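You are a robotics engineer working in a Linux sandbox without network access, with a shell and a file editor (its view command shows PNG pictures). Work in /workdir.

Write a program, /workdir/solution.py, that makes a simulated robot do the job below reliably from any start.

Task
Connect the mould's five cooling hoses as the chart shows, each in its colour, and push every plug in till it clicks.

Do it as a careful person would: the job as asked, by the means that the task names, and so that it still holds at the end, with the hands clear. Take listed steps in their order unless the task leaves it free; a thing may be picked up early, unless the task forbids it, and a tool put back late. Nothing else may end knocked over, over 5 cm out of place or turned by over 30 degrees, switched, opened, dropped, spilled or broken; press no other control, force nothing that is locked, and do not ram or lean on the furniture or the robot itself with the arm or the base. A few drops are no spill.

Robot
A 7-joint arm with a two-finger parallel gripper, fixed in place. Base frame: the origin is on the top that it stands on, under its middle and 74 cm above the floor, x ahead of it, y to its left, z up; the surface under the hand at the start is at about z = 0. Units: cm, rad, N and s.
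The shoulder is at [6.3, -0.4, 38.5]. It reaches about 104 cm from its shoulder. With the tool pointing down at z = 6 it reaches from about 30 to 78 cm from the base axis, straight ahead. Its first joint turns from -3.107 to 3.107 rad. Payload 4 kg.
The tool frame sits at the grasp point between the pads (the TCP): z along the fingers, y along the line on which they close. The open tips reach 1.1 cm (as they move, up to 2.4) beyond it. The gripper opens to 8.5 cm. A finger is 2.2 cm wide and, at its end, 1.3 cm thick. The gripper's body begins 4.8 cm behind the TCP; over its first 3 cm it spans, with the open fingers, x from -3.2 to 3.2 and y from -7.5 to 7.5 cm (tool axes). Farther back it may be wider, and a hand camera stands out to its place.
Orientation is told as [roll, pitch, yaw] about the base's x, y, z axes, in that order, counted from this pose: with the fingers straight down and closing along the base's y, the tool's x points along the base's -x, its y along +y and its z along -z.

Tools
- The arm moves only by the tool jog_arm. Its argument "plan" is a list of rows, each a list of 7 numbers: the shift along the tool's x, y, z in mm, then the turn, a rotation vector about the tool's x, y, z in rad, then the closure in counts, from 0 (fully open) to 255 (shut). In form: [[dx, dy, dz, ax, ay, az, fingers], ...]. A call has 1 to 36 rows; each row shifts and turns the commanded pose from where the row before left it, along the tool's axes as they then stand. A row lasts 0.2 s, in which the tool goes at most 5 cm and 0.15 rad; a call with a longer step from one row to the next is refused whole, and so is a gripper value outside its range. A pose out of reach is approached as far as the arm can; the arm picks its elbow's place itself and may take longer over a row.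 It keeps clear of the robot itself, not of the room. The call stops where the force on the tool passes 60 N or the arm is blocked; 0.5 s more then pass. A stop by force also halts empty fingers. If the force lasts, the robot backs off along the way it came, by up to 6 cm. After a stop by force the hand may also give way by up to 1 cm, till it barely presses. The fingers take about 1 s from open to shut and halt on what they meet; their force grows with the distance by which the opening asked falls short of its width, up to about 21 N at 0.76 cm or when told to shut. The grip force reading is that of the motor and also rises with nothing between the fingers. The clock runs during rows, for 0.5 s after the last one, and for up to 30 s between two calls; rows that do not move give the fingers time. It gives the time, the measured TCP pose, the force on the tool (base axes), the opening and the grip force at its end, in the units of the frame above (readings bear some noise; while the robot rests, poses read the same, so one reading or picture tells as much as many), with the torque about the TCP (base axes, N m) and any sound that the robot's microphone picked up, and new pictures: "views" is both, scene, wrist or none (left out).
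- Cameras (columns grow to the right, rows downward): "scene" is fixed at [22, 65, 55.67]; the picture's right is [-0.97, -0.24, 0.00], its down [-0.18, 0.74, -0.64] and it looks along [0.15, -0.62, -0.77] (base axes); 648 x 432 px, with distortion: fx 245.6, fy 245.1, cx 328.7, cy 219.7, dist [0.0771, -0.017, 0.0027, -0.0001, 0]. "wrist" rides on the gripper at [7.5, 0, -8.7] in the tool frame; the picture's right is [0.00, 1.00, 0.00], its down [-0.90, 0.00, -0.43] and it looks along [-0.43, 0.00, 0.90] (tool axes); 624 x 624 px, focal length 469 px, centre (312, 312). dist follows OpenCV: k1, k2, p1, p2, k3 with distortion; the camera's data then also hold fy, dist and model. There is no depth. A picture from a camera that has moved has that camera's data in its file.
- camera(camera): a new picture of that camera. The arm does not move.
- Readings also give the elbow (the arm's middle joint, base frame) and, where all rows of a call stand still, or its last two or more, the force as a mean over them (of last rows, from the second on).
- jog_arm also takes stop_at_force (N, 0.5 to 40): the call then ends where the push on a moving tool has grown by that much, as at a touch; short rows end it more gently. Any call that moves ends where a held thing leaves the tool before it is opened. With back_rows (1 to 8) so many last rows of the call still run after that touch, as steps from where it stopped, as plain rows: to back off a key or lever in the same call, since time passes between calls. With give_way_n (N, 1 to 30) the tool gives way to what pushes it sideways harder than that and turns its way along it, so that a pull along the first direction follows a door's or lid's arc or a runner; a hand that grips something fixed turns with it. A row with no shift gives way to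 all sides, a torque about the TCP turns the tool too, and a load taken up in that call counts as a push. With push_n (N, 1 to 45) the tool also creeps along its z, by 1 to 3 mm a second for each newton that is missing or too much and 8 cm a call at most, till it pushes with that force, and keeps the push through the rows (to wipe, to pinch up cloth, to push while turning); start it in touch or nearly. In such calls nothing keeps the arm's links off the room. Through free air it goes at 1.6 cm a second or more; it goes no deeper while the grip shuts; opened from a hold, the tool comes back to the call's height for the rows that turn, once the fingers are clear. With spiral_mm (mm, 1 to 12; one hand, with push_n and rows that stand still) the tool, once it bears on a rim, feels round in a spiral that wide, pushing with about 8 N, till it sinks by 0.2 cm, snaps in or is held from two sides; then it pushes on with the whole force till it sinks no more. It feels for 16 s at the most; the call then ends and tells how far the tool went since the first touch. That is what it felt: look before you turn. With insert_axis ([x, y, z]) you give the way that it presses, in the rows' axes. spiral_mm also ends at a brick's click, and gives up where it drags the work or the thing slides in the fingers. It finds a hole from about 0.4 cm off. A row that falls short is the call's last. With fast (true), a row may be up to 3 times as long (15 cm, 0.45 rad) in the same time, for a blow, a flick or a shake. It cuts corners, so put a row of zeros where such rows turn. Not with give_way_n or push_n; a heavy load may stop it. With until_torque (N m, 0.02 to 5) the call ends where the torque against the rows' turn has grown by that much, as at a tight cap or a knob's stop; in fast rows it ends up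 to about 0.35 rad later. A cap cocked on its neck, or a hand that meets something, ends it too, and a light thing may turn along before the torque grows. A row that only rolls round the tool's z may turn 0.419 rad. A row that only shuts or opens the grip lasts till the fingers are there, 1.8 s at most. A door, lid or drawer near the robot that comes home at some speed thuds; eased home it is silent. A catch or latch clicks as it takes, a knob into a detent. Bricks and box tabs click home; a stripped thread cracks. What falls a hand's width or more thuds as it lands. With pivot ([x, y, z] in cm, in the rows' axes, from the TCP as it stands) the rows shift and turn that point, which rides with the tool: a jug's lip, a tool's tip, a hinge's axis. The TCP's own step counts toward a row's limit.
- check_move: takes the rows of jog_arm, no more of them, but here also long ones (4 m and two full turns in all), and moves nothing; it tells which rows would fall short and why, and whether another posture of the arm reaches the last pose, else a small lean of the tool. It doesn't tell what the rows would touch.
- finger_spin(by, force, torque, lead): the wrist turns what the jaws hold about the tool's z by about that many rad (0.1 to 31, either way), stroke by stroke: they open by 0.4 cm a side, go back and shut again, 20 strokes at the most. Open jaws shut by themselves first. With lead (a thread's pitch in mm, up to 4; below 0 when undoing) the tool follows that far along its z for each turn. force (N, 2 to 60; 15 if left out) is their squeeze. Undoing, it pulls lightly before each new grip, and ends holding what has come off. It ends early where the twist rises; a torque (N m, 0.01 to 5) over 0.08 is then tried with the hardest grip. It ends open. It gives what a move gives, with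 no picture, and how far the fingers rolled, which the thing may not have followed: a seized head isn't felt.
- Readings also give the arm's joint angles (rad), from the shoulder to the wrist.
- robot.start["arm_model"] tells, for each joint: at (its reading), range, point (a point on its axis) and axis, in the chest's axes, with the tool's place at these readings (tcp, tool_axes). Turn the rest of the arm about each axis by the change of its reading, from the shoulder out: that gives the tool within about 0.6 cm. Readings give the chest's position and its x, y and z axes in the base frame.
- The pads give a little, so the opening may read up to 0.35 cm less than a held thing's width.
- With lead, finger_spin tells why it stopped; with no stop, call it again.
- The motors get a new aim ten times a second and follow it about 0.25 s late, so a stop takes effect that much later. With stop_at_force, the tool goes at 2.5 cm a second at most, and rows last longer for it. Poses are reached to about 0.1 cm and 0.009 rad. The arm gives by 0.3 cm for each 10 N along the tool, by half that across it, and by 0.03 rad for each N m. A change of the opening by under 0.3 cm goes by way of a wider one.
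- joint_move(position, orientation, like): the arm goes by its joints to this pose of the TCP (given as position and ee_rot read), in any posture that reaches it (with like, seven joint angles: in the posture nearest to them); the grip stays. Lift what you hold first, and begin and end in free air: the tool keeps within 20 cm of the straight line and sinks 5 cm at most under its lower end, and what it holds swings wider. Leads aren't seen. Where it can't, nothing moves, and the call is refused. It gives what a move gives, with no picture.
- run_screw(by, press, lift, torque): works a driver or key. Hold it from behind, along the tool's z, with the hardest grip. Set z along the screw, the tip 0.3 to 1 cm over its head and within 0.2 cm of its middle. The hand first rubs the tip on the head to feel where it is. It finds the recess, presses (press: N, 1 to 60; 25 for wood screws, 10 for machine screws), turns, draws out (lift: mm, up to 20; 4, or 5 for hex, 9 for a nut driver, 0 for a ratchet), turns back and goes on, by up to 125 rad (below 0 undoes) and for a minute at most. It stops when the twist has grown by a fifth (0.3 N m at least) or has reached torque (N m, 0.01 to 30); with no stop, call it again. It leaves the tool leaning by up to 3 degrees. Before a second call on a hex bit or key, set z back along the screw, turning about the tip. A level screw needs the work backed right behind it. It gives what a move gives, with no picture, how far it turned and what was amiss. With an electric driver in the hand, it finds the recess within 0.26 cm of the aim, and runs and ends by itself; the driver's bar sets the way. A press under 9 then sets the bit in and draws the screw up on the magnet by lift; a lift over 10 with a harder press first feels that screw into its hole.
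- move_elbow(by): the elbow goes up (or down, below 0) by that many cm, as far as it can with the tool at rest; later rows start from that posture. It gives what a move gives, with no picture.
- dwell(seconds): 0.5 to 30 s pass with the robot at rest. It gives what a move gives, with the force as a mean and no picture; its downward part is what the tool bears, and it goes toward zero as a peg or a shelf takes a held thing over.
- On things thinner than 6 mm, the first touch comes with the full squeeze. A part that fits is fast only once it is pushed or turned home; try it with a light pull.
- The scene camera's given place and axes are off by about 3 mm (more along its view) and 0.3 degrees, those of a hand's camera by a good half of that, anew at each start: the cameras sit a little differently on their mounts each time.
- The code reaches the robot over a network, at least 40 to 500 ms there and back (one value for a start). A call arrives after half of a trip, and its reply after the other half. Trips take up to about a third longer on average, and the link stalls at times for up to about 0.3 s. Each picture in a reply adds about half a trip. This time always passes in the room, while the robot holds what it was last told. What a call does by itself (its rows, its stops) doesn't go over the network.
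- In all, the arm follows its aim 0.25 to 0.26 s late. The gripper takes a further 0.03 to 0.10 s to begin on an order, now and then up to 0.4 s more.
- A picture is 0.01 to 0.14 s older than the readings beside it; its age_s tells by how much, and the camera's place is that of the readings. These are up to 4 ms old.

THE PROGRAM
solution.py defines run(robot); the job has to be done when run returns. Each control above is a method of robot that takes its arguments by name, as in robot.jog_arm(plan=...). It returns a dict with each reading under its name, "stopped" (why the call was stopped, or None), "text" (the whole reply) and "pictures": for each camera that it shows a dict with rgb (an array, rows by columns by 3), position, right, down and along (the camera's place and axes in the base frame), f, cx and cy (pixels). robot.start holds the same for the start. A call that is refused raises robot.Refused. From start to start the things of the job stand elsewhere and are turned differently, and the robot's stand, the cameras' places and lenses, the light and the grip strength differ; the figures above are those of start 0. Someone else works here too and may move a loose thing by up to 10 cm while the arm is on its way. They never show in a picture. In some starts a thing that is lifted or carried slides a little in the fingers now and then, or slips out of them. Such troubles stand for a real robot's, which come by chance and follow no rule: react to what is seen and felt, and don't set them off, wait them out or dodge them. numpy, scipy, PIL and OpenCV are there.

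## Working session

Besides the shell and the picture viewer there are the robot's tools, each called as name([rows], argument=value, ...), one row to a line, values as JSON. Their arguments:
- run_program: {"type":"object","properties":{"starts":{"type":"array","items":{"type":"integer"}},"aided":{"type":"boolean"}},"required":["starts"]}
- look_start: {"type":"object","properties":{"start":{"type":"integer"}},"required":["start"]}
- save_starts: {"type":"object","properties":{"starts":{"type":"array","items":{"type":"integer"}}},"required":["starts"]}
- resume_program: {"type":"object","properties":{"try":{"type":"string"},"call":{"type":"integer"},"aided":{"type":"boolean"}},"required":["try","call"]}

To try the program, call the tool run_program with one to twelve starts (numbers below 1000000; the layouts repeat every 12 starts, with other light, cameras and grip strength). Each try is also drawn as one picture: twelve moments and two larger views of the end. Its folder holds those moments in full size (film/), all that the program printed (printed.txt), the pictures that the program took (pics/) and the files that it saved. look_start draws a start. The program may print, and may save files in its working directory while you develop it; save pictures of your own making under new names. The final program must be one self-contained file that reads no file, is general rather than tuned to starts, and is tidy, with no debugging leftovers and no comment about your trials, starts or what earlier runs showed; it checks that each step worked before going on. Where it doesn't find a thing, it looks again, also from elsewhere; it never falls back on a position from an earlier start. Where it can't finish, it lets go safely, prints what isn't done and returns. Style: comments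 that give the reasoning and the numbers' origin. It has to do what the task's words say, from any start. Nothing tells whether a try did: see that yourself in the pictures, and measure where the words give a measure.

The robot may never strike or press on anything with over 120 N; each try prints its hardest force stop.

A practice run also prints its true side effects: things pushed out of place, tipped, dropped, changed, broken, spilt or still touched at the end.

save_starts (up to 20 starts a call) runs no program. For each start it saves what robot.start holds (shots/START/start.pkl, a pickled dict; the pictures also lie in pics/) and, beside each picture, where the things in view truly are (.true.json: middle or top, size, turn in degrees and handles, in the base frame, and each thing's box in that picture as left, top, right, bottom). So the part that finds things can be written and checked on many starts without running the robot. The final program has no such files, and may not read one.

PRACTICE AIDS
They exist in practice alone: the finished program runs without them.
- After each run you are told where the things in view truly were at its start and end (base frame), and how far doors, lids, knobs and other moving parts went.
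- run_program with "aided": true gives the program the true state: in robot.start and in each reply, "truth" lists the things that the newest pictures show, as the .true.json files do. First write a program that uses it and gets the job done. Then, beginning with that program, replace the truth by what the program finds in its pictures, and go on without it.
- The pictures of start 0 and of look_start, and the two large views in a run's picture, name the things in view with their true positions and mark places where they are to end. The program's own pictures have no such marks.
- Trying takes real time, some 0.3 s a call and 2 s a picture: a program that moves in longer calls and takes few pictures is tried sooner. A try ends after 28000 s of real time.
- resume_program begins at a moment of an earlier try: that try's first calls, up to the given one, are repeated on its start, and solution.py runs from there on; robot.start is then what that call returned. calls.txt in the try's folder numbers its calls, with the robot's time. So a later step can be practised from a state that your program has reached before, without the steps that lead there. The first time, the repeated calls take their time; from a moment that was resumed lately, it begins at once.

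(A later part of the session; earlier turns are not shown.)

```bash
cd /workdir; cat dev/p1_geom.py dev/dbg.py dev/p2_arm.py
```

```text
"""Connect the mould's five cooling hoses as the chart shows.

The hand camera finds the sockets, the plugs and the run of each hose. A plug is
taken with the fingers leaning towards its tip, so that it can be stood upright
over its socket with the hose leaving freely behind it, and is pushed in till it
snaps. Units are cm, rad and N unless a name says otherwise.
"""
import contextlib
import itertools
import math
from collections import Counter, namedtuple

import cv2
import numpy as np
from scipy.optimize import least_squares
from scipy.spatial import cKDTree
from scipy.spatial.transform import Rotation

# ---------------------------------------------------------------- the job

# The chart, in working order. The hand works from the bench's front, so the hoses of
# the back row go in first, then the one that crosses the rows, then the front row.
STAGES = ((("blue", "B", "3"), ("red", "D", "5")),
          (("red", "C", "2"),),
          (("blue", "A", "6"), ("black", "4", "1")))
CHART = [line for stage in STAGES for line in stage]
COLOURS = ("red", "blue", "black")

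# Sizes of the parts, measured with the hand camera.
HOSE_LENGTH = {"red": 50.0, "blue": 42.0, "black": 26.0}  # between the plugs
HOSE_RADIUS = 0.4
# With one plug seated, the other comes to rest this far from it, and dips by this angle.
TAIL = {"red": (40.0, 0.0), "blue": (31.0, 0.4), "black": (15.0, 1.5)}
PLUG_LENGTH, SLEEVE_END, HEX_END = 5.4, 3.1, 4.0  # counted from the hose's end
SLEEVE_RADIUS, HEX_RADIUS, NIPPLE_RADIUS = 0.75, 0.85, 0.4
BORE_RADIUS, SOCKET_RADIUS = 0.42, 1.0
# Socket mouths in their block's frame: u along the bench away from the manifold,
# v across it to the front, z over the bench.
MOULD = {"5": (-5.5, -2.8, 10.3), "3": (0.5, -2.8, 10.3), "2": (5.5, -2.8, 10.3),
         "6": (-5.5, 2.8, 10.3), "4": (0.5, 2.8, 10.3), "1": (5.5, 2.8, 10.3)}
MANIFOLD = {"D": (-2.8, -2.8, 7.8), "B": (2.8, -2.8, 7.8),
            "C": (-2.8, 2.8, 7.8), "A": (2.8, 2.8, 7.8)}

UP = np.array([0.0, 0.0, 1.0])
FINGERS_DOWN = np.diag([-1.0, 1.0, -1.0])  # the tool's axes at roll = pitch = yaw = 0
WIDE = 8.5  # the gripper's full opening


class Stuck(Exception):
    """A step can't be done from here; the message says which."""


class NoWay(Stuck):
    """The arm can't get to a place; it hasn't run into anything."""


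class Caught(Stuck):
    """A held hose doesn't come along."""


def unit(v):
    v = np.asarray(v, float)
    return v / (np.linalg.norm(v, axis=-1, keepdims=True) + 1e-12)


def norm(v):
    return np.linalg.norm(v, axis=-1)


def dot(a, b):
    return np.sum(np.multiply(a, b), axis=-1)


def across(v, axis):
    """The unit vector along the part of v that is square to the axis."""
    return unit(v - axis * dot(v, axis)[..., None])


def square_to(axis):
    """Two unit vectors square to the axis and to each other."""
    helper = np.where(np.abs(axis[..., 2:]) < 0.9, UP, [1.0, 0.0, 0.0])
    first = unit(np.cross(helper, axis))
    return first, np.cross(axis, first)


def carrying(a, b):
    """The rotations that take the directions a to b, and what is level beside them to level."""
    return np.stack([b, *square_to(b)], -1) @ np.stack([a, *square_to(a)], -2)


def spin(vector):
    return Rotation.from_rotvec(vector).as_matrix()


def turn_between(R0, R1):
    """The rotation vector, in base axes, that takes R0 to R1."""
    return Rotation.from_matrix(R1 @ np.swapaxes(R0, -1, -2)).as_rotvec()


def heading(angle):
    return np.stack([np.cos(angle), np.sin(angle), np.zeros_like(angle)], -1)


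def bearing(v):
    return np.arctan2(v[..., 1], v[..., 0])


def wrap(angle):
    return (angle + math.pi) % (2 * math.pi) - math.pi


def resample(line, step):
    """Points along a polyline, at most step apart."""
    s = np.r_[0, np.cumsum(norm(np.diff(line, axis=0)))]
    t = np.linspace(0, s[-1], max(2, int(math.ceil(s[-1] / step)) + 1))
    return np.stack([np.interp(t, s, c) for c in np.transpose(line)], -1)


import pickle, time, sys
np.set_printoptions(precision=2, suppress=True, linewidth=200)
LOG = open('log.txt', 'a') if __name__ != 'offline' else sys.stdout
DEBUG = {'n': 0, 'truth': []}
def log(*a):
    print(*a, file=LOG, flush=True)
def log_reply(arm, reply):
    DEBUG['calls'] = DEBUG.get('calls', 0) + 1
    if arm.heard and 'snap' not in arm.heard: log('HEARD', arm.heard, 'at', reply['time'])
    if arm.stopped and 'force on the tool changed' not in arm.stopped: log('STOPPED', arm.stopped, 'at', reply['time'])
    DEBUG['t'] = reply['time']
def log_scene(job):
    if __name__ == 'offline': return
    DEBUG['s'] = DEBUG.get('s', 0) + 1
    cv2.imwrite('scene%02d.jpg' % DEBUG['s'], job.arm.robot.camera(camera='scene')['pictures']['scene']['rgb'][..., ::-1]); log('  scene', DEBUG['s'], 't %.0f' % DEBUG['t'])
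def _true(job):
    r = job.arm.robot.camera(camera='wrist') if 'truth' in job.arm.robot.start else {}
    T = r.get('truth', []); out = []
    C = [np.array(x['centre']) for x in T if x['name'] == 'hose plug']
    E = [np.array(e) for t in T if t['name'].endswith(' hose') for e in t['corners']]
    for c in C:
        e = min(E, key=lambda e: abs(norm(c - e) - 2.5)) if E else c
        out.append((c, unit(c - e)))
    return out
def log_plug(job, what, seen, before, views):
    T = _true(job); R = job.arm.R; s = ''
    DEBUG['k'] = DEBUG.get('k', 0) + 1
    if __name__ != 'offline': pickle.dump(dict(T=T, p=job.arm.p, R=R, before=before.__dict__, seen=seen.__dict__, eyes=[np.r_[v.given[0], v.given[1].ravel()] for v in views], ages=[v.age for v in views], error=job.station.mount.error, opening=job.arm.opening, blocks=job.station.blocks.boxes), open('%s%02d.pkl' % (what, DEBUG['k']), 'wb'))
    if T:
        c, d = min(T, key=lambda t: norm(t[0] - seen.at(2.7))); s = f'true err {R.T @ (seen.at(2.7) - c)} axis {R.T @ (seen.axis - d)}'
    log(' ', what, 'score %.2f' % seen.score, 'moved', R.T @ (seen.at(2.7) - before.at(2.7)), R.T @ (seen.axis - before.axis), s)
def log_hoses(st, views):
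    DEBUG['n'] += 1
    log('survey', DEBUG['n'], len(views), 'views', 't %.0f' % DEBUG['t'], 'cpu %.0f' % time.process_time())
    for h in st.hoses:
        log('   ', h.colour, '%.2f' % h.price + ('' if h.shown == 1 else ' shown %.2f' % h.shown), *[p.socket or f'{np.round(st.local(p.at(2.7))).astype(int)} {p.score:.2f}' for p in h.plugs], 'top %.0f' % h.line[:, 2].max())
    ims = []
    for v in views[:12]:
        im = (np.clip(v.rgb, 0, 1) * 255).astype(np.uint8).copy()
        for i, h in enumerate(st.hoses):
            col = [(0, 255, 0), (255, 255, 0), (255, 0, 255), (0, 255, 255), (255, 255, 255)][i % 5]
            cv2.polylines(im, [np.int32(v.project(h.line) * 8)], False, col, 1, cv2.LINE_AA, 3)
            for p in h.plugs: cv2.arrowedLine(im, *[tuple(map(int, x)) for x in v.project(p.at(np.array([0, 5.4])))], col, 1, cv2.LINE_AA, tipLength=.3)
        ims.append(cv2.resize(im, (480, 480), interpolation=cv2.INTER_AREA))
    while len(ims) % 4: ims.append(0 * ims[0])
    if __name__ != 'offline' and ims:
        cv2.imwrite('survey%02d.jpg' % DEBUG['n'], np.vstack([np.hstack(ims[i:i + 4]) for i in range(0, len(ims), 4)])[..., ::-1])
        pickle.dump(dict(hoses=[(h.line, [p.__dict__ for p in h.plugs], h.price, h.shown) for h in st.hoses], eyes=[np.r_[v.given[0], v.given[1].ravel()] for v in views], ages=[v.age for v in views], error=st.mount.error, sockets=st.sockets, q=st.arm.q, home=st.home, edge=st.edge, blocks=st.blocks.boxes, frame=(st.origin, st.axes, st.yaw)), open('survey%02d.pkl' % DEBUG['n'], 'wb'))

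# ---------------------------------------------------------------- the arm

class Kinematics:
    """The arm's model from robot.start. All methods work on stacks of postures."""

    def __init__(self, start):
        model = start["arm_model"]
        chest, origin = np.array(start["chest axes"]).T, np.array(start["chest position"])
        self.at = np.array(model["at"])
        self.low, self.high = np.array(model["range"]).T
        self.points = np.array(model["point"]) @ chest.T + origin
        self.axes = unit(np.array(model["axis"]) @ chest.T)
        self.cross = np.array([np.cross(np.eye(3), a) for a in self.axes])
        self.tcp = chest @ model["tcp"] + origin
        self.tool = Rotation.from_matrix(chest @ np.array(model["tool_axes"]).T).as_matrix()
        self.refused = []  # postures that the robot wouldn't go to

    def forward(self, q):
        """The TCP, the tool's axes, and each joint's point and axis."""
        R, shift = np.broadcast_to(np.eye(3), q.shape[:-1] + (3, 3)), 0.0
        points, axes = [], []
        for i, K in enumerate(self.cross):
            points.append(R @ self.points[i] + shift)
            axes.append(R @ self.axes[i])
            angle = (q[..., i] - self.at[i])[..., None, None]
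            R = R @ (np.eye(3) + np.sin(angle) * K + (1 - np.cos(angle)) * (K @ K))
            shift = points[i] - R @ self.points[i]
        return R @ self.tcp + shift, R @ self.tool, np.stack(points, -2), np.stack(axes, -2)

    def solve(self, p, R, q, rounds, swivel=1.0):
        """Damped Newton steps from q to the poses; swivel = 0 holds the third joint."""
        weight = np.array([1, 1, swivel, 1, 1, 1, 1])[:, None]
        for k in range(rounds + 1):
            p1, R1, points, axes = self.forward(q)
            # 30 cm, the hand's length, count as much as one radian.
            miss = np.concatenate([(p - p1) / 30, turn_between(R1, R)], -1)
            if k == rounds:
                return q, norm(miss) < 0.004
            J = weight * np.concatenate([np.cross(axes, p1[:, None] - points) / 30, axes], -1)
            damping = (0.0003 + 0.03 * np.minimum(norm(miss), 1))[:, None, None] * np.eye(6)
            step = (J @ np.linalg.solve(np.swapaxes(J, 1, 2) @ J + damping, miss[..., None]))[..., 0]
            q = q + step * np.minimum(1, 0.7 / (norm(step) + 1e-9))[:, None]
            q[:, 3] = np.clip(q[:, 3], 0.1, 2.8)  # the elbow stays bent the same way

    def room_to_limits(self, q):
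        return np.minimum(q - self.low, self.high - q).min(-1)

    def strain(self, q):
        """A price for postures near a joint's limit or with the elbow swung out."""
        return 6 * np.maximum(0, 0.35 - self.room_to_limits(q)) + 0.5 * np.abs(q[..., 2])

    def slide(self, q, p, R):
        """The postures at three steps of the straight ways from q to the poses, and which
        of these ways stay in reach."""
        q = np.broadcast_to(q, (len(p), 7))
        p0, R0 = self.forward(q)[:2]
        turn, steps, good = turn_between(R0, R), [], True
        for t in (1 / 3, 2 / 3, 1.0):
            q, reached = self.solve(p0 + t * (p - p0), spin(t * turn) @ R0, q, 6)
            good = good & reached & (self.room_to_limits(q) > 0.08) & (q[:, 3] > 0.2)
            steps.append(q)
        return np.stack(steps, 1), good

    def postures(self, p, R):
        """Elbow-up postures for a stack of poses, and the pose that each one is for."""
        swivels = np.array([0.0, -0.6, 0.6])
        owner = np.repeat(np.arange(len(p)), len(swivels))
        p, R, swivel = p[owner], R[owner], np.tile(swivels, len(p))
        wrist = p - 31 * R[:, :, 2] - self.points[1]  # the wrist is 31 cm behind the TCP
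        q = np.tile([0.0, 0.7, 0.0, 1.4, 0.0, 1.0, 0.0], (len(p), 1))
        q[:, 0], q[:, 2] = bearing(wrist) + 0.5 * swivel, swivel
        q[:, 6] = -bearing(np.einsum("nij,ni->nj", self.forward(q)[1], R[:, :, 0]))
        q, reached = self.solve(p, R, q, 22, swivel=0.0)
        flipped = q * [1, 1, 1, 1, 1, -1, 1] + [0, 0, 0, 0, math.pi, 0, math.pi]
        q, owner, reached = wrap(np.r_[q, flipped]), np.r_[owner, owner], np.r_[reached, reached]
        good = reached & (self.room_to_limits(q) > 0.05) & (q[:, 3] > 0.25)
        return q[good], owner[good]


def tip_reach(opening):
    """How far the fingertips stand beyond the TCP: they swing on 5.75 cm links."""
    return math.sqrt(5.75 ** 2 - (opening / 2 - 0.57) ** 2) - 3.32


def finger_balls(opening):
    """Balls (x, y, z, radius in tool axes) that fill the two fingers and their links."""
    y, z = opening / 2, tip_reach(opening)
    one = [(x, y + 0.6, z - back, 0.6) for x in (-0.55, 0.55) for back in (0.55, 1.5, 2.5)]
    one += [(0, y + 1.2, z - 3.6, 1.35), (0, y + 2.0, z - 5.0, 1.35), (0, y + 0.8, z - 5.2, 1.9),
            (0, y / 2 + 4.1, z / 2 - 6.1, 1.2), (0, 5.7, -7.1, 1.2), (0, y / 2 + 1.0, -5.5, 2.1)]
    one = np.array(one)
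    return np.r_[one, one * [1, -1, 1, 1]]


# The rest of the hand: palm, body, plug box, camera and its arm, wrist module, wrist.
HAND_BALLS = np.array([
    (0, -1.8, -8.5, 3.0), (0, 1.8, -8.5, 3.0), (0, 0, -11.5, 4.0), (-4.4, 0, -9.6, 2.1),
    (-4.4, 0, -12, 2.1), (8.1, 0, -9.9, 2.1), (5.3, 0, -11.3, 1.3), (5.3, -3, -14.7, 2.2),
    (5.3, 0, -14.7, 2.2), (5.3, 3, -14.7, 2.2), (0, 0, -15.5, 4.3), (0, 0, -20, 4.5),
    (0, 0, -25, 5.0), (0, 0, -31, 6.0)])


class Room:
    """What the arm must keep off: upright rounded boxes, the bench, and the hoses."""

    def __init__(self, boxes=(), hoses=()):
        self.boxes = list(boxes)
        self.hoses = (cKDTree(hoses[:, :3]), hoses[:, 3]) if len(hoses) else None

    def add(self, centre, half, yaw=0.0, radius=0.0):
        self.boxes.append((np.float32(centre), np.float32(half), np.float32(spin(UP * yaw)), radius))

    def distance(self, points):
        """From points to the nearest box, the bench left aside."""
        flat = np.ascontiguousarray(points.reshape(-1, 3).T, np.float32)
        nearest = np.full(flat.shape[1], np.inf, np.float32)
        for centre, half, axes, radius in self.boxes:
            out = np.abs(axes.T @ (flat - centre[:, None])) - half[:, None]
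            outside = np.sqrt(np.square(np.maximum(out, 0)).sum(0))
            nearest = np.minimum(nearest, outside + np.minimum(out.max(0), 0) - radius)
        return nearest.reshape(points.shape[:-1])

    def clearance(self, centres, radii):
        """The gap from each ball to the nearest hard thing."""
        return np.minimum(self.distance(centres), centres[..., 2]) - radii

    def hose_gap(self, centres, radii):
        """The gap from each ball to the nearest hose or loose plug; 3 cm is far enough."""
        if self.hoses is None:
            return np.full(centres.shape[:-1], 3.0)
        tree, thickness = self.hoses
        far, index = tree.query(centres, distance_upper_bound=10.0)
        return np.minimum(far - np.r_[thickness, 0][index] - radii, 3.0)


def robot_room():
    """The parts of the robot that stand still."""
    room = Room()
    room.add((0, 4, 5), (12.5, 18, 5.5))  # its plate
    room.add((6, 0, 24), (0, 0, 15), radius=5.5)  # the arm's foot and shoulder
    room.add((-5, 17.5, 70), (0, 0, 60), radius=4.0)  # the pole on the plate
    room.add((-5, 17.5, 100), (0, 0, 35), radius=9.5)  # high up, the robot keeps this far from it
    return room


def place(balls, p, R):
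    """The centres of balls that ride on the tool, at a stack of poses."""
    return p[..., None, :] + balls[:, :3] @ np.swapaxes(R, -1, -2)


Pose = namedtuple("Pose", "p R q")  # the TCP, the tool's axes and the joint angles
Route = namedtuple("Route", "price path index")  # index tells to which of the goals it leads
# The point that a held hose leads to, how far from there it lets the hand go, and how much
# it is drawn that way rather than hanging down.
Tether = namedtuple("Tether", "point reach draw")
WAYS_OUT = np.r_[[UP], [heading(turn) * math.cos(rise) + UP * math.sin(rise)
                        for rise in (0.15, 0.7, 1.15) for turn in np.radians(np.arange(0, 360, 30))]]


class Planner:
    """Finds clear ways through a room for the hand at an opening, and for a plug in it.

    front is the direction in which there is room for detours."""

    def __init__(self, kin, room, front, opening, held=None, tether=None):
        self.kin, self.room, self.held, self.tether = kin, room, held, tether
        self.hand = self.balls = np.r_[finger_balls(opening), HAND_BALLS]
        if held:
            self.balls = np.r_[self.hand, np.c_[held.at(np.array([0.5, 2.5, 4.7])), [0.8] * 3]]
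        self.bows = np.array([(0, 0, 0), (0, 0, 8), (0, 0, 18), (0, 0, 30), (0, 12, 4), (12, 8, 10),
                              (-12, 8, 10)]) @ np.array([np.cross(front, UP), front, UP])

    def gaps(self, q):
        """For postures, the least gap to hard things and the least gap to hoses."""
        p, R, joints, _ = self.kin.forward(q)
        shoulder, elbow, wrist = (joints[..., i, None, :] for i in (1, 3, 5))
        upper = shoulder + (elbow - shoulder) * np.array([[0.5], [0.75], [1.0]])
        fore = elbow + (wrist - elbow) * np.array([[0.25], [0.5], [0.75]])
        centres = np.concatenate([place(self.balls, p, R), upper, fore], -2)
        radii = np.r_[self.balls[:, 3], 5.5, 5.5, 7.0, 6.0, 6.0, 6.0]
        soft = self.room.hose_gap(centres[..., :len(self.hand), :], self.hand[:, 3])
        return self.room.clearance(centres, radii).min(-1), soft.min(-1)

    def way_out(self, q, length, liked):
        """The clearest straight shift near the liked direction and the posture at its end, or None."""
        p, R = self.kin.forward(q)[:2]
        steps, good = self.kin.slide(q, p + length * WAYS_OUT, R)
        hard, soft = self.gaps(steps)
        good &= hard.min(1) > min(0.5, self.gaps(q)[0] - 0.2)
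        merit = np.minimum(hard, 2).sum(1) + 0.4 * np.minimum(soft, 1.5).sum(1) + 4 * WAYS_OUT @ unit(liked)
        best = np.where(good, merit, -np.inf).argmax()
        return (length * WAYS_OUT[best], steps[best, -1]) if good[best] else None

    def bands(self, starts, goals, bows, knots=13):
        """Smooth joint paths on which the TCP bows out of the straight line by a vector."""
        t, starts = np.linspace(0, 1, knots)[:, None], np.broadcast_to(starts, goals.shape)
        q = starts[:, None] + (goals - starts)[:, None] * t
        p0, p1 = self.kin.forward(starts)[0][:, None], self.kin.forward(goals)[0][:, None]
        way = p0 + (p1 - p0) * (t * t * (3 - 2 * t)) + bows[:, None] * np.sin(math.pi * t) ** 0.8
        for k in range(10):
            if k < 7:
                q[:, 1:-1] = (q[:, :-2] + 2 * q[:, 1:-1] + q[:, 2:]) / 4
            p, _, points, axes = self.kin.forward(q[:, 1:-1])
            J = np.cross(axes, p[..., None, :] - points)
            miss = (way[:, 1:-1] - p)[..., None]
            step = (J @ np.linalg.solve(np.swapaxes(J, -1, -2) @ J + 30 * np.eye(3), miss))[..., 0]
            q[:, 1:-1] = np.clip(q[:, 1:-1] + step, self.kin.low + 0.08, self.kin.high - 0.08)
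        between = (q[:, :-1] + q[:, 1:]) / 2
        return np.insert(q, np.arange(1, knots), between, axis=1)

    def path_prices(self, paths):
        """Joint travel plus a price for brushing hoses; infinite near anything hard."""
        hard, soft = self.gaps(paths)
        # 2.5 cm to spare is wanted and half of it needed, but the ends may lie closer to something.
        slope = 0.4 * np.arange(paths.shape[1])
        short = np.minimum(2.5, np.minimum(hard[:, :1] + slope, hard[:, -1:] + slope[::-1])) - hard
        clear = (short < 1.25) & (hard > np.minimum(0.4, hard[:, :1] - 0.1))
        for posture in self.kin.refused:
            clear[:, 2:] &= norm(paths[:, 2:] - posture) > 0.3
        price = 0.6 * norm(np.diff(paths, axis=1)).sum(1) + 0.5 * np.maximum(0, short).sum(1)
        price += 0.35 * np.maximum(0, 1.5 - soft[:, 1:-1]).sum(1)
        if self.tether:
            p, R = self.kin.forward(paths)[:2]
            away = self.tether.point - p
            price += 0.4 * np.maximum(0, norm(away) - self.tether.reach).sum(1)
            if self.held:
                price += 0.02 * np.maximum(0, p[..., 2] - 24).sum(1)  # that would lift the tail
                # The hose's bearing round the plug: at half a turn it would wind round the hand.
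                pull = np.einsum("...ij,...i->...j", R, self.tether.draw * unit(away * [1, 1, 0]) - 0.7 * UP)
                wound = np.unwrap(np.arctan2(pull[..., 1], pull @ across(UP, self.held.axis)), axis=1)
                price += 0.3 * np.maximum(0, np.abs(wound) - 2.3).sum(1)
        return np.where(clear.all(1), price, np.inf)

    def direct(self, start, goals):
        index = np.repeat(np.arange(len(goals)), len(self.bows))
        return self.bands(start, goals[index], np.resize(self.bows, (len(index), 3))), index

    def roundabout(self, start, goals):
        """Paths by way of postures with the wrist 75 cm up and 55 cm out, where it can turn freely."""
        index = np.repeat(np.arange(len(goals)), 5)
        raised = np.tile([0, 0.65, 0, 0.8], (len(index), 1))
        raised[:, 0] = np.clip(goals[index, 0] + np.resize([-1, -0.5, 0, 0.5, 1], len(index)), -3, 3)
        starts = np.tile(start, (len(index), 1))
        corners = [starts, np.c_[raised, starts[:, 4:]], np.c_[raised, goals[index, 4:]], goals[index]]
        legs = [np.linspace(a, b, 15, axis=1)[:, 1:] for a, b in zip(corners, corners[1:])]
        return np.concatenate([starts[:, None], *legs], 1), index

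    def plan(self, start, goals, prices):
        """The cheapest clear Route to one of the goal postures, or None."""
        least, best = 0.6 * norm(goals - start) + prices, None
        order = np.argsort(least)[:24]
        for kind in (self.direct,) if self.tether else (self.direct, self.roundabout):
            for first in range(0, len(order), 4):
                some = order[first:first + 4]
                if best and best.price < least[some[0]] + (2 if kind == self.direct else 6):
                    break
                paths, index = kind(start, goals[some])
                total = self.path_prices(paths) + prices[some[index]]
                if total.min() < (best.price if best else np.inf):
                    best = Route(total.min(), paths[total.argmin()], some[index[total.argmin()]])
        return best

    def route(self, start, p, R, prices=0.0, near=None):
        """The Route to the handiest of a stack of poses, or None; near is a posture to keep close to."""
        if near is None:
            goals, owner = self.kin.postures(p, R)
        else:
            steps, good = self.kin.slide(near, p, R)
            goals, owner = steps[good, -1], np.flatnonzero(good)
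        if not len(goals):
            return None
        hard, soft = self.gaps(goals)
        price = (prices + np.zeros(len(p)))[owner] + self.kin.strain(goals) + np.maximum(0, 2 - soft)
        clear = (hard > 1.5) & (soft > 1.5) if near is None else hard > 0.5
        route = self.plan(start, goals[clear], price[clear])
        return route and route._replace(index=owner[clear][route.index])


class Arm:
    """Moves the robot and keeps its latest readings."""

    def __init__(self, robot):
        self.robot = robot
        self.kin = Kinematics(robot.start)
        self.closure = 0
        self.read(robot.start)

    def read(self, reply):
        self.p = np.array(reply["position"], float)
        self.R = Rotation.from_euler("xyz", reply["ee_rot"]).as_matrix() @ FINGERS_DOWN
        self.q = np.array(reply["joint angles"], float)
        self.opening = reply["opening"]
        self.heard = str(reply.get("heard", ""))
        self.stopped = reply["stopped"]
        log_reply(self, reply)

    # Short straight moves, by jog_arm.

    def rows_to(self, p, R, step):
        turn = self.R.T @ turn_between(self.R, R)
        count = min(30, max(1, math.ceil(max(norm(p - self.p) / step, norm(turn) / 0.1))))
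        return [[*(10 * (self.R @ spin(turn * i / count)).T @ (p - self.p) / count),
                 *(turn / count), self.closure] for i in range(count)]

    def jog(self, rows, **options):
        self.read(self.robot.jog_arm(plan=[[float(v) for v in row] for row in rows], **options))

    def still(self, count):
        return [[0, 0, 0, 0, 0, 0, self.closure]] * count

    def line(self, p, R=None, step=2.0, rest=0, **options):
        """Straight to a pose, step cm a row, then stand still for some rows."""
        self.jog(self.rows_to(p, self.R if R is None else R, step) + self.still(rest), **options)

    def nudge(self, shift, **options):
        """Make up for what a move fell short by."""
        self.line(self.p + shift, rest=1, **options)

    def draw(self, p, R=None):
        """Move a held hose by feel. It weighs under 1 N, so 15 N mean that it is caught."""
        self.line(p, R, step=1.0, stop_at_force=15)
        if self.stopped:
            raise (Caught("the hose is caught") if "force" in self.stopped else self.halt())

    def halt(self):
        return Stuck(f"the arm stopped: {self.stopped.split(';')[0]}")

    def fingers(self, opening):
        self.closure = int(round(np.clip(255 * (1 - opening / 8.55), 0, 255)))
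        self.jog(self.still(1))

    # Long moves, planned in joint space and run by joint_move.

    def follow(self, path, by_feel=False):
        """Run a path in as few joint moves as keep within 1.5 cm of it.

        by_feel draws the hand along in short legs; the joint moves then only set the elbow."""
        marks = np.array([(0, 0, 2), (8, 0, -10), (0, 0, -31)], float)  # fingertips, camera, wrist
        p, R = self.kin.forward(path)[:2]
        planned = place(marks, p, R)
        here = 0
        longest = reach = 3 if by_feel else len(path)
        while here < len(path) - 1:
            for there in range(min(len(path) - 1, here + reach), here, -1):
                straight = np.linspace(path[here], path[there], 2 * (there - here) + 1)
                swept = place(marks, *self.kin.forward(straight)[:2])
                if norm(swept[:, None] - planned[here:there + 1]).max(-1).min(0).max() < 1.5:
                    break
            if by_feel:
                self.draw(p[there], R[there])
            angles = Rotation.from_matrix(R[there] @ FINGERS_DOWN).as_euler("xyz")
            try:
                self.read(self.robot.joint_move(position=p[there].tolist(), orientation=angles.tolist(),
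                                                like=path[there].tolist()))
            except self.robot.Refused as why:
                log('joint_move refused', here, there, path[there], str(why)[:150])
                if there == here + 1:
                    self.kin.refused.append(path[there])
                    raise NoWay("the arm refused a move") from None
                reach = (there - here) // 2
                continue
            if self.stopped:
                raise self.halt()
            here, reach = there, longest

    def travel(self, find, by_feel=False):
        """Follow the Route that find gives for the present posture; another, if one is refused."""
        for _ in range(4):
            route = find(self.q)
            if route is None:
                break
            try:
                self.follow(route.path, by_feel)
                return route
            except NoWay:
                continue
        raise NoWay("there is no clear way for the arm")
```

```bash
cd /workdir; cat dev/p3_view.py dev/p5_hold.py dev/p6_station.py
```

```text
# ---------------------------------------------------------------- pictures

def ramp(x, zero, one):
    return np.clip((x - zero) / (one - zero), 0, 1)


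def lookup(image, uv):
    """Bilinear values of an image at pixel positions; 0 outside it."""
    flat = np.zeros((-(-uv[..., 0].size // 1024) * 1024, 2), np.float32)
    flat[:uv[..., 0].size] = np.clip(uv.reshape(-1, 2), -9, 9999)
    values = cv2.remap(image, flat.reshape(-1, 1024, 2), None, cv2.INTER_LINEAR)
    return values.reshape(len(flat), -1)[:uv[..., 0].size].reshape(uv.shape[:-1] + image.shape[2:])


class View:
    """A picture of the hand camera: its place, and how much each pixel is of each colour."""

    def __init__(self, picture, mount, opening):
        self.given = (np.array(picture["position"], float), Rotation.from_matrix(
            np.column_stack([picture["right"], picture["down"], picture["along"]])).as_matrix())
        self.f = picture["f"]
        self.age = picture.get("age_s")  # DEBUG
        self.centre = np.array([picture["cx"], picture["cy"]]) - 0.5
        self.size = np.array(picture["rgb"].shape[1::-1])
        self.correct(mount.error)
        self.open, self.sight = self.clear_of_fingers(mount, opening), None
        rgb = cv2.GaussianBlur(picture["rgb"].astype(np.float32), (0, 0), 0.6) / 255
        # The bench is grey, so the weakly coloured pixels tell the cast and the exposure.
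        top = rgb.max(2)
        grey = (top - rgb.min(2) < 0.22 * top) & (top > 0.2) & (top < 0.95) & (self.open > 0)
        cast = np.median(rgb[grey], axis=0) if grey.sum() > 500 else np.full(3, 0.6, np.float32)
        self.rgb = np.minimum(rgb * (cast.mean() / cast), np.maximum(rgb, cast.mean() / cast.max()))
        r, g, b = np.moveaxis(self.rgb, -1, 0)
        top = self.rgb.max(2) + 0.04
        red = ramp((r - np.maximum(g, b)) / top, 0.22, 0.46)
        blue = ramp((b - r) / top, 0.26, 0.52)
        brass = ramp((np.minimum(r, 1.15 * g) - b) / top, 0.09, 0.26) * ramp(g / (r + 0.01), 0.5, 0.66)
        black = ramp(top / cast.mean(), 0.74, 0.5) * (1 - np.maximum(np.maximum(red, blue), brass))
        self.maps = {"red": red, "blue": blue, "black": black, "brass": brass}
        for name, image in self.maps.items():
            self.maps[name] = (image * self.open).astype(np.float32)
        # Brass as round blobs, with the highlights on it filled in.
        filled = cv2.morphologyEx(self.maps["brass"], cv2.MORPH_CLOSE, np.ones((7, 7)))
        self.maps["fitting"] = cv2.GaussianBlur(filled, (0, 0), 2.5)

    def correct(self, error):
        eye, axes = self.given
        self.eye, self.axes = eye + axes @ error[:3], axes @ spin(error[3:])

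    def clear_of_fingers(self, mount, opening):
        mask = np.ones(self.size[::-1], np.uint8)
        balls = HAND_BALLS[:0] if opening is None else np.r_[finger_balls(opening), HAND_BALLS[:2]]
        for (x, y, depth), radius in zip((balls[:, :3] - mount.place) @ mount.axes, balls[:, 3]):
            if depth > 4:
                u, v = self.centre + self.f * np.array([x, y]) / depth
                cv2.circle(mask, (int(u), int(v)), int(self.f * (radius + 0.4) / depth), 0, -1)
        return mask.astype(np.float32)

    def depth(self, points):
        return (points - self.eye) @ self.axes[:, 2]

    def project(self, points):
        local = (points - self.eye) @ self.axes
        return self.centre + self.f * local[..., :2] / np.maximum(local[..., 2:], 1.0)

    def rays(self, uv):
        xy = (np.asarray(uv, float) - self.centre) / self.f
        return unit(np.concatenate([xy, np.ones_like(xy[..., :1])], -1) @ self.axes.T)

    def on_level(self, uv, z):
        ray = self.rays(uv)
        return self.eye + ray * (z - self.eye[2]) / np.minimum(ray[..., 2:], -0.05)

    def at(self, name, points):
        return lookup(self.maps[name], self.project(points))

    def hide_behind(self, blocks):
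        """Note for each pixel how deep the camera sees before it meets one of the blocks."""
        rays = self.rays(np.stack(np.meshgrid(*(np.arange(1, n, 3) for n in self.size)), -1))
        far = np.full(rays.shape[:2], 999.0)
        for centre, half, axes, _ in blocks:
            faces = (np.array([-half, half]) - (self.eye - centre) @ axes) / (rays @ axes + 1e-9)[..., None, :]
            enter, leave = faces.min(-2).max(-1), faces.max(-2).min(-1)
            far = np.where((enter < leave) & (enter > 0), np.minimum(far, enter), far)
        self.sight = cv2.resize((far * (rays @ self.axes[:, 2])).astype(np.float32), tuple(self.size),
                                interpolation=cv2.INTER_NEAREST)

    def shows(self, points, uv=None):
        uv = self.project(points) if uv is None else uv
        seen = lookup(self.open, uv)
        return seen if self.sight is None else seen * (self.depth(points) < lookup(self.sight, uv) + 0.3)


class Mount:
    """Where the camera sits on the tool, and the error of that: a shift and a turn."""

    def __init__(self, arm, picture):
        self.place = arm.R.T @ (np.array(picture["position"]) - arm.p)
        axes = np.column_stack([picture["right"], picture["down"], picture["along"]])
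        self.axes = Rotation.from_matrix(arm.R.T @ axes).as_matrix()
        self.error = np.zeros(6)

    def poses(self, eyes, targets, downs):
        """Tool poses that aim the camera at the targets, the picture's foot towards downs."""
        along = unit(targets - eyes)
        down = across(downs, along)
        R = np.stack([np.cross(down, along), down, along + 0 * down], -1) @ self.axes.T
        return eyes - R @ self.place, R


# ---------------------------------------------------------------- the sockets

MANIFOLD_U = -25.0  # the manifold's middle from the mould's, near enough for a first look
SOCKET_PATTERN = {**MOULD, **{k: (u + MANIFOLD_U, v, z) for k, (u, v, z) in MANIFOLD.items()}}


def block_sockets(block, pose):
    x, y, yaw = pose
    return {name: spin(UP * yaw) @ at + (x, y, 0) for name, at in block.items()}


def ring_map(view, corner, cell, cells, z):
    """How much each cell of a level grid looks like a brass disc on other ground."""
    x, y = np.meshgrid(*(corner[i] + cell * np.arange(cells) for i in (0, 1)))
    brass = view.at("brass", np.stack([x, y, np.full_like(x, z)], -1))
    k = np.arange(-math.ceil(2.4 / cell), math.ceil(2.4 / cell) + 1) * cell
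    r = np.hypot(k[:, None], k)
    inner, outer = (r > 0.45) & (r < 1.0), (r > 1.7) & (r < 2.4)
    kernel = inner / inner.sum() - 1.5 * outer / outer.sum()
    return np.clip(cv2.filter2D(brass, -1, kernel.astype(np.float32)), 0, 0.6) / 0.6


def match_pattern(view, pattern, middle, span, yaws, slack):
    """The pose at which the most sockets of a pattern lie on brass discs, and its score."""
    cell = 0.25
    cells = int(2 * (span + 32) / cell)
    corner = np.asarray(middle[:2]) - (span + 32)
    wide = np.ones((2 * int(slack / cell) + 1,) * 2, np.uint8)
    rings = {z: cv2.dilate(ring_map(view, corner, cell, cells, z), wide)
             for z in {at[2] for at in pattern.values()}}
    stride, edge, best = (2 if slack else 1), int(32 / cell), (-1.0, None)
    for yaw in yaws:
        total = 0.0
        for name, at in block_sockets(pattern, (0, 0, yaw)).items():
            i, j = np.round(at[:2] / cell).astype(int) + edge
            ring = rings[pattern[name][2]]
            total = total + ring[j:j + cells - 2 * edge:stride, i:i + cells - 2 * edge:stride]
        row, column = np.unravel_index(total.argmax(), total.shape)
        if total.max() > best[0]:
            best = (total.max(), (*(corner + cell * (edge + stride * np.array([column, row]))), yaw))
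    return best[1], best[0] / len(pattern)


def sight_station(view):
    """Rough poses of the mould and the manifold in a picture from above, and a score of 0 to 1."""
    middle = view.on_level(view.centre, 9.0)
    pose, score = match_pattern(view, SOCKET_PATTERN, middle, 45, np.radians(np.arange(0, 360, 2)), 0.5)
    yaws = pose[2] + np.radians(np.arange(-8, 8.1, 1))
    mould = match_pattern(view, MOULD, pose, 2, yaws, 0)[0]
    manifold = match_pattern(view, MANIFOLD, pose[:2] + MANIFOLD_U * heading(pose[2])[:2], 3, yaws, 0)[0]
    return mould, manifold, score


def find_bore(view, guess, span):
    """The pixel at the middle of a socket's bore, or None where it isn't plainly seen.

    Seen square on, a bore mirrors the lamp; only those that show dark are used."""
    rim = heading(np.linspace(0, 2 * math.pi, 24, endpoint=False))
    if view.shows(guess + 1.3 * rim).min() < 0.9:
        return None
    k = np.linspace(-span, span, 2 * int(span / 0.05) + 1)
    centres = guess + np.stack(np.meshgrid(k, k, [0.0]), -1).reshape(-1, 1, 3)
    inside, outside = (lookup(view.rgb[..., 0], view.project(centres + r * rim)) for r in (0.25, 0.62))
    best = (np.percentile(outside, 15, axis=1) - np.percentile(inside, 85, axis=1)).argmax()
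    dark, light, middle = np.median(inside[best]), np.percentile(outside[best], 15), centres[best, 0]
    if light < 1.4 * dark + 0.05 or view.at("brass", middle + 0.7 * rim).mean() < 0.35:
        return None
    # Along each spoke, the edge is where the bore has turned half as light as its surround.
    radii = np.linspace(0.2, 0.62, 22)
    for _ in range(2):
        spokes = lookup(view.rgb[..., 0], view.project(middle + radii[:, None, None] * rim))
        level = (spokes - dark) / np.maximum(spokes[-4:].mean(0) - dark, 0.05)
        edge = radii[0] + (radii[1] - radii[0]) * ramp(level, 0.7, 0.3).sum(0)
        middle = middle + 2 * (edge[:, None] * rim).mean(0)
    return view.project(middle) if edge.std() < 0.05 and abs(edge.mean() - BORE_RADIUS) < 0.1 else None


def calibrate(views, mould, manifold):
    """Fit the camera's mounting error and both blocks' poses to the bores in all views.

    Gives the error, the poses, the sockets, and the name of each sighted bore that fits."""
    def sockets(x):
        found = {**block_sockets(MOULD, x[6:9]), **block_sockets(MANIFOLD, x[9:12])}
        return {name: at + UP * x[12] for name, at in found.items()}

    def misses(x, marks):
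        for view in views:
            view.correct(x[:6])
        at = sockets(x)
        return np.array([views[i].project(at[name]) - uv for i, name, uv in marks]).reshape(-1, 2)

    # The mount is said to be off by about 0.2 cm and 0.003 rad; that holds what the views leave free.
    spread = np.r_[[0.25] * 3, [0.005] * 3, [99] * 6, 0.15]
    x = first = np.r_[np.zeros(6), mould, manifold, 0.0]
    for span in (1.0, 0.4):
        marks = [(i, name, uv) for i, view in enumerate(views) for name, at in sockets(x).items()
                 for uv in [find_bore(view, at, span)] if uv is not None]
        x = least_squares(lambda y: np.r_[misses(y, marks).ravel() / 0.5, (y - first) / spread], x,
                          loss="soft_l1", x_scale=np.minimum(spread, 0.1)).x
        off = norm(misses(x, marks))
    fitting = [name for (_, name, _), miss in zip(marks, off) if miss < 2.0]
    log('calibrate', len(marks), len(fitting), 'rms %.2f' % np.sqrt(np.mean(np.minimum(off, 2) ** 2)), 'err', x[:3], x[3:6] * 1000, 'dz %.2f' % x[12])
    return x[:6], x[6:9], x[9:12], sockets(x), fitting


# ---------------------------------------------------------------- ways to hold

# The pads are 2.2 cm wide and end 2.35 cm beyond the TCP when nearly shut. On a leaning
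# hand this corner of them is the one that reaches down round a plug.
PAD_CORNER = np.array([-1.1, 0.0, 2.35])
READY = 2.3  # the opening on the way in: 0.4 cm to spare on each side of a sleeve
PLUG_GRIP, HOSE_GRIP = 2 * SLEEVE_RADIUS, 2 * HOSE_RADIUS
LEANS = np.radians([45, 35, 55, 25, 12, 0])  # of the fingers towards the tip, from square on
ROLLS = np.radians(np.r_[0:360:15, -6, 6])  # round the plug, from straight above


def holds(room, points, axes, leans, rolls, deepest):
    """Tool poses that put the pads on a round thing at one of the points, clear of what it lies on.

    Gives the poses, and for each its point's index, its lean and how far the pads reach
    past the thing's axis."""
    index, lean, roll = (grid.ravel() for grid in np.meshgrid(np.arange(len(points)), leans, rolls))
    axis, cos, sin = axes[index], np.cos(lean)[:, None], np.sin(lean)[:, None]
    below = across(-UP + [1e-3, 0, 0], axis)
    inward = below * np.cos(roll)[:, None] + np.cross(axis, below) * np.sin(roll)[:, None]
    x, z = axis * cos - inward * sin, axis * sin + inward * cos
    R = np.stack([x, np.cross(z, x), z], -1)
    # The pads' other corner may lead by 1.5 cm at most, or it would land on the socket, and
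    # where they touch the plug by 0.85 cm, or they would bear on its hex.
    touching = np.minimum(2.2 * cos, 0.75 * cos / np.maximum(sin, 1e-3))
    p = points[index] + axis * np.minimum(0, np.minimum(1.5 - 2.2 * cos, 0.85 - touching)) - R @ PAD_CORNER
    corners = np.array([(x, y * (READY / 2 + 1.3), PAD_CORNER[2]) for x in (-1.1, 1.1) for y in (-1, 1)])
    corners, steep = place(corners, p, R), np.maximum(-inward[:, 2], 1e-3)
    depth = np.minimum(deepest, (corners[..., 2].min(1) - 0.13) / steep)
    depth += np.minimum(0, room.distance(corners + (inward * depth[:, None])[:, None]).min(1) - 0.13) / steep
    fits = depth > 0.2
    return (p + inward * depth[:, None])[fits], R[fits], index[fits], lean[fits], depth[fits]


def crowding(room, p, R, grace=0.0):
    """A price for what is near the hand as it comes in along its fingers; infinite if it can't.

    grace is taken off the gaps that are needed."""
    fingers = finger_balls(READY)
    between = np.array([(x, y, z, 0.5) for x in (-0.5, 0.5) for y in (-0.6, 0.6) for z in (0.7, 1.7)])
    balls = np.r_[between, fingers, HAND_BALLS]
    pads = balls[:, 3] < 0.7
    centres = place(balls, p[:, None] - np.array([[0.0], [1.2], [3.0], [7.0]]) * R[:, None, :, 2], R[:, None])
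    # The pads are placed to a millimetre or two, and are meant to come down to the bench.
    hard = (np.minimum(room.distance(centres) + 0.45 * pads, centres[..., 2] + 0.9 * pads) - balls[:, 3]).min((1, 2))
    soft = room.hose_gap(centres, balls[:, 3]).min(1)
    # The hand may brush a hose aside, but the pads mustn't land on one or take it in.
    pinched, brushed = soft[:, pads].min(1), soft[:, ~pads].min(1)
    price = 2 * np.maximum(0, 1.2 - hard) + 4 * np.maximum(0, 0.4 - pinched) + np.maximum(0, 0.8 - brushed)
    return np.where((hard + grace > 0.3) & (pinched + grace > -0.15) & (brushed + grace > -2.0), price, np.inf)


def plug_holds(room, plug, leans=LEANS, rolls=ROLLS, grace=0.0):
    """The clear holds on a plug's sleeve that let it be stood in a socket, the best first."""
    p, R, _, lean, depth = holds(room, plug.at(2.2)[None], plug.axis[None], leans, rolls, 0.7)
    # At 45 degrees the hand clears the bench when taking the plug and the block when seating it.
    price = crowding(room, p, R, grace) + 5 * np.maximum(0, 0.6 - depth) + 2 * np.abs(lean - LEANS[0])
    order = [i for i in np.argsort(price) if price[i] < np.inf and depth[i] + grace > 0.35]
    return p[order], R[order], price[order], lean[order]


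def centred(held):
    """A plug in the tool's frame, brought into the plane between the pads as they do."""
    return Plug(held.colour, held.back * [1, 0, 1], held.axis * [1, 0, 1])


def stood_up(held, headings):
    """The tool's axes that point a held plug down, the fingers towards each of the headings."""
    inward = across(UP, held.axis)
    own = np.column_stack([held.axis, inward, np.cross(held.axis, inward)])
    flat = heading(headings)
    return np.stack([0 * flat - UP, flat, np.cross(-UP, flat)], -1) @ own.T


# ---------------------------------------------------------------- the station

class Station:
    """The mould and the manifold, found and measured, and the hoses round them as last seen."""

    # Camera places and what they aim at, in the mould's frame: two from the front and two from
    # above. The hoses run along u, so it is this difference that tells their height.
    VIEWS = (((-26, 33, 44), (-20, 8, 6)), ((-27, 3, 55), (-22, 11, 4)),
             ((5, 3, 55), (2, 11, 4)), ((5, 33, 44), (0, 8, 6)))
    MORE_VIEWS = (((22, 16, 48), (14, 6, 4)), ((-10, -10, 54), (-8, -4, 6)), ((-36, 20, 56), (-34, 8, 4)))
    # The bores show dark, and so can be measured, from 15 to 35 degrees off their axis.
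    SOCKET_VIEWS = (((0, 17, 38), (-3, 0, 10)), ((-14, 3, 41), (-12, 0, 9)), ((-21, 16, 36), (-22, 0, 8)),
                    ((12, 8, 40), (0, 0, 10)), ((-32, 10, 38), (-22, 0, 8)))

    def __init__(self, arm):
        self.arm = arm
        self.mount = Mount(arm, arm.robot.start["pictures"]["wrist"])
        self.fixed = robot_room()
        self.blocks = Room()  # the big things among those, which hide what lies behind them
        self.origin, self.axes, self.yaw = np.zeros(3), np.eye(3), 0.0
        self.sockets, self.hoses = {}, []
        self.home = set()  # the sockets whose plugs have clicked in
        self.edge = 0.0  # the bench is known to reach this far to the front

    def world(self, uvz):
        return self.origin + np.asarray(uvz, float) @ self.axes.T

    def local(self, points):
        return (points - self.origin) @ self.axes

    def room(self, without=None, near=None):
        """The room with the hoses in it, but for one of them or its part near a point."""
        bodies = [np.zeros((0, 4))]
        for hose in self.hoses:
            body = hose.body()
            if hose is not without:
                bodies.append(body)
            elif near is not None:
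                bodies.append(body[norm(body[:, :3] - near) > 8])
        room = Room(self.fixed.boxes, np.concatenate(bodies))
        for name in self.home:
            room.add(self.sockets[name] + 2 * UP, (0, 0, 1.3), radius=HEX_RADIUS)
        return room

    def planner(self, opening, without=None, held=None, tether=None):
        return Planner(self.arm.kin, self.room(without), self.axes[:, 1], opening, held, tether)

    def picture(self, fingers_hide=True):
        picture = self.arm.robot.camera(camera="wrist")["pictures"]["wrist"]
        view = View(picture, self.mount, self.arm.opening if fingers_hide else None)
        view.hide_behind(self.blocks.boxes)
        return view

    def look(self, eye, target, rolls=None):
        """A picture from near eye, as a list; it is empty if the arm can't get there."""
        outward = unit(eye * [1, 1, 0])
        side = np.cross(UP, outward)
        shifts = np.array([0 * UP, 7 * outward, -7 * outward, -14 * outward, 8 * unit(eye - target), 11 * side, -11 * side])
        rolls = np.arange(8) * math.pi / 4 if rolls is None else rolls
        shift, roll = np.repeat(shifts, len(rolls), 0), np.tile(rolls, len(shifts))
        p, R = self.mount.poses(eye + shift, target, heading(self.yaw + roll))
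        planner = self.planner(WIDE)
        try:
            self.arm.travel(lambda start: planner.route(start, p, R, 0.03 * norm(shift) ** 2))
        except NoWay:
            log('no way to look from', self.local(eye))
            return []
        # Wide open, the fingers leave most of the picture free. Only up here can they catch no hose.
        if self.arm.opening < WIDE - 0.5:
            self.arm.fingers(WIDE)
        return [self.picture()]

    def sweep(self, places):
        nearest = min(places, places[::-1], key=lambda order: norm(self.world(order[0][0]) - self.arm.p))
        return [view for eye, target in nearest for view in self.look(self.world(eye), self.world(target))]

    def find(self):
        """Look round from high up till the pattern of the ten sockets shows, then measure it."""
        first, best = bearing(self.arm.p), (None, None, 0.0)
        for turn, radius in ((0, 45), (-0.45, 55), (0.45, 55), (0, 65), (-0.9, 50), (0.9, 50), (-1.4, 50), (1.4, 50)):
            for view in self.look(45 * heading(first + turn) + 68 * UP, radius * heading(first + turn)):
                best = max(best, sight_station(view), key=lambda sighting: sighting[2])
            if best[2] > 0.8:
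                break
        if best[2] < 0.55:
            raise Stuck("the mould wasn't found")
        mould, manifold = best[:2]
        self.furnish(mould, manifold)
        views = self.sweep(self.VIEWS)
        for count, (eye, target) in enumerate(self.SOCKET_VIEWS, 1):
            # Different rolls tell the camera's mounting error from the blocks' places.
            views += self.look(self.world(eye), self.world(target), 2.1 * count + np.array([0, 0.7, -0.7]))
            if count >= 3:
                self.mount.error, *poses, self.sockets, fitting = calibrate(views, mould, manifold)
                if all(sum(name in block for name in fitting) >= 6 for block in (MOULD, MANIFOLD)):
                    self.furnish(*poses)
                    return views
        raise Stuck("the sockets couldn't be measured")

    def furnish(self, mould, manifold):
        """Put the blocks into the room. Their sizes are measured with the hand camera."""
        self.origin, self.yaw, self.axes = np.r_[mould[:2], 0], mould[2], spin(UP * mould[2])
        room = self.fixed = robot_room()
        room.add(self.world((0.7, 0, 4.15)), (11.7, 5.6, 4.15), self.yaw)
        room.add(np.r_[manifold[:2], 2.9], (5.6, 5.0, 2.9), manifold[2])
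        self.blocks = Room(room.boxes[:1] + room.boxes[-2:])
        for u in (-9.9, 11.3):
            room.add(self.world((u, 0, 4.2)), (1.1, 6.6, 4.2), self.yaw)  # the end plates
        room.add(self.world((-11.5, 0, 4.2)), (0.6, 3, 3), self.yaw)  # the locating ring
        room.add(self.world((-2.5, 5.9, 5.5)), (3.5, 0.4, 1.2), self.yaw)  # the latch
        room.add(np.r_[manifold[:2], 0.4], (7.5, 5.6, 0.4), manifold[2])  # the manifold's foot
        for at in {**block_sockets(MOULD, mould), **block_sockets(MANIFOLD, manifold)}.values():
            room.add(at - 2 * UP, (0.4, 0.4, 1.4), self.yaw, radius=0.6)
        # The chart, 42 cm wide and 27 high, stands loose somewhere behind the mould.
        room.add(self.world((15, -25, 14)), (30, 18, 15), self.yaw)
        room.add(self.world((0, -60, 50)), (150, 17, 60), self.yaw)  # the wall

    def due(self):
        """The hoses that may come next, each with its empty sockets: one that is begun comes first."""
        begun = [line for line in CHART if len(self.home.intersection(line)) == 1]
        stages = ([line for line in stage if self.home.isdisjoint(line)] for stage in STAGES)
        return [(hose, [name for name in names if name not in self.home])
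                for colour, *names in begun or next(filter(None, stages), []) for hose in self.hoses
                if hose.colour == colour and hose.seated < 2
                and self.home.intersection(names) == {hose.plugs[0].socket} - {None}]

    def survey(self, views=None, widely=False):
        """Trace all hoses: from more places if one is missing, from nearer if the next isn't plain."""
        views, before = views or self.sweep(self.VIEWS), self.hoses
        if not widely:
            self.read(views, before)
        if widely or len(self.hoses) < len(CHART):
            views += self.sweep(self.MORE_VIEWS)
            self.read(views, before)
        # From either side, a plug shows against the bench rather than against the dark mould.
        for ways in (((-1, 0.5, 1.2), (1, 0.5, 1.2)), ((0, 1, 1), (0, -0.2, 1))):
            hoses = [hose for hose, _ in self.due()]
            if not hoses or any(hose.plain for hose in hoses):
                break
            hose = min(hoses, key=lambda hose: hose.price)
            spot = hose.line[min(len(hose.line) - 1, round(hose.shown * len(hose.line)) + 3)]
            for way in unit(ways) @ self.axes.T:
                views += self.look(spot + 34 * way, spot)
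            self.read(views, before)

    def read(self, views, before):
        """Find the hoses in pictures, and check that no socket has lost its plug."""
        for name in sorted(self.home):
            if sum(find_bore(view, self.sockets[name], 0.3) is not None for view in views) >= 2:
                print(f"Socket {name} is empty again.")
                self.home.remove(name)
        for view in views:
            view.hide_behind(self.blocks.boxes)
            trail_maps(view)
        self.hoses = find_hoses(views, self.blocks, self.sockets, self.home, before)
        self.edge = max([self.edge] + [v for hose in self.hoses if hose.plain
                                       for _, v, z in self.local(hose.line) if abs(z) < 1])
        log_hoses(self, views)

    def astray(self, hose):
        """Whether a hose's free part lies over or behind the blocks, whose fronts are at v = 5 to 6."""
        return self.local(hose.spine()[-6 * hose.seated:])[:, 1].min() < 3

    def tidy(self, hose):
        return hose.plain and not hose.curled and not self.astray(hose)
```

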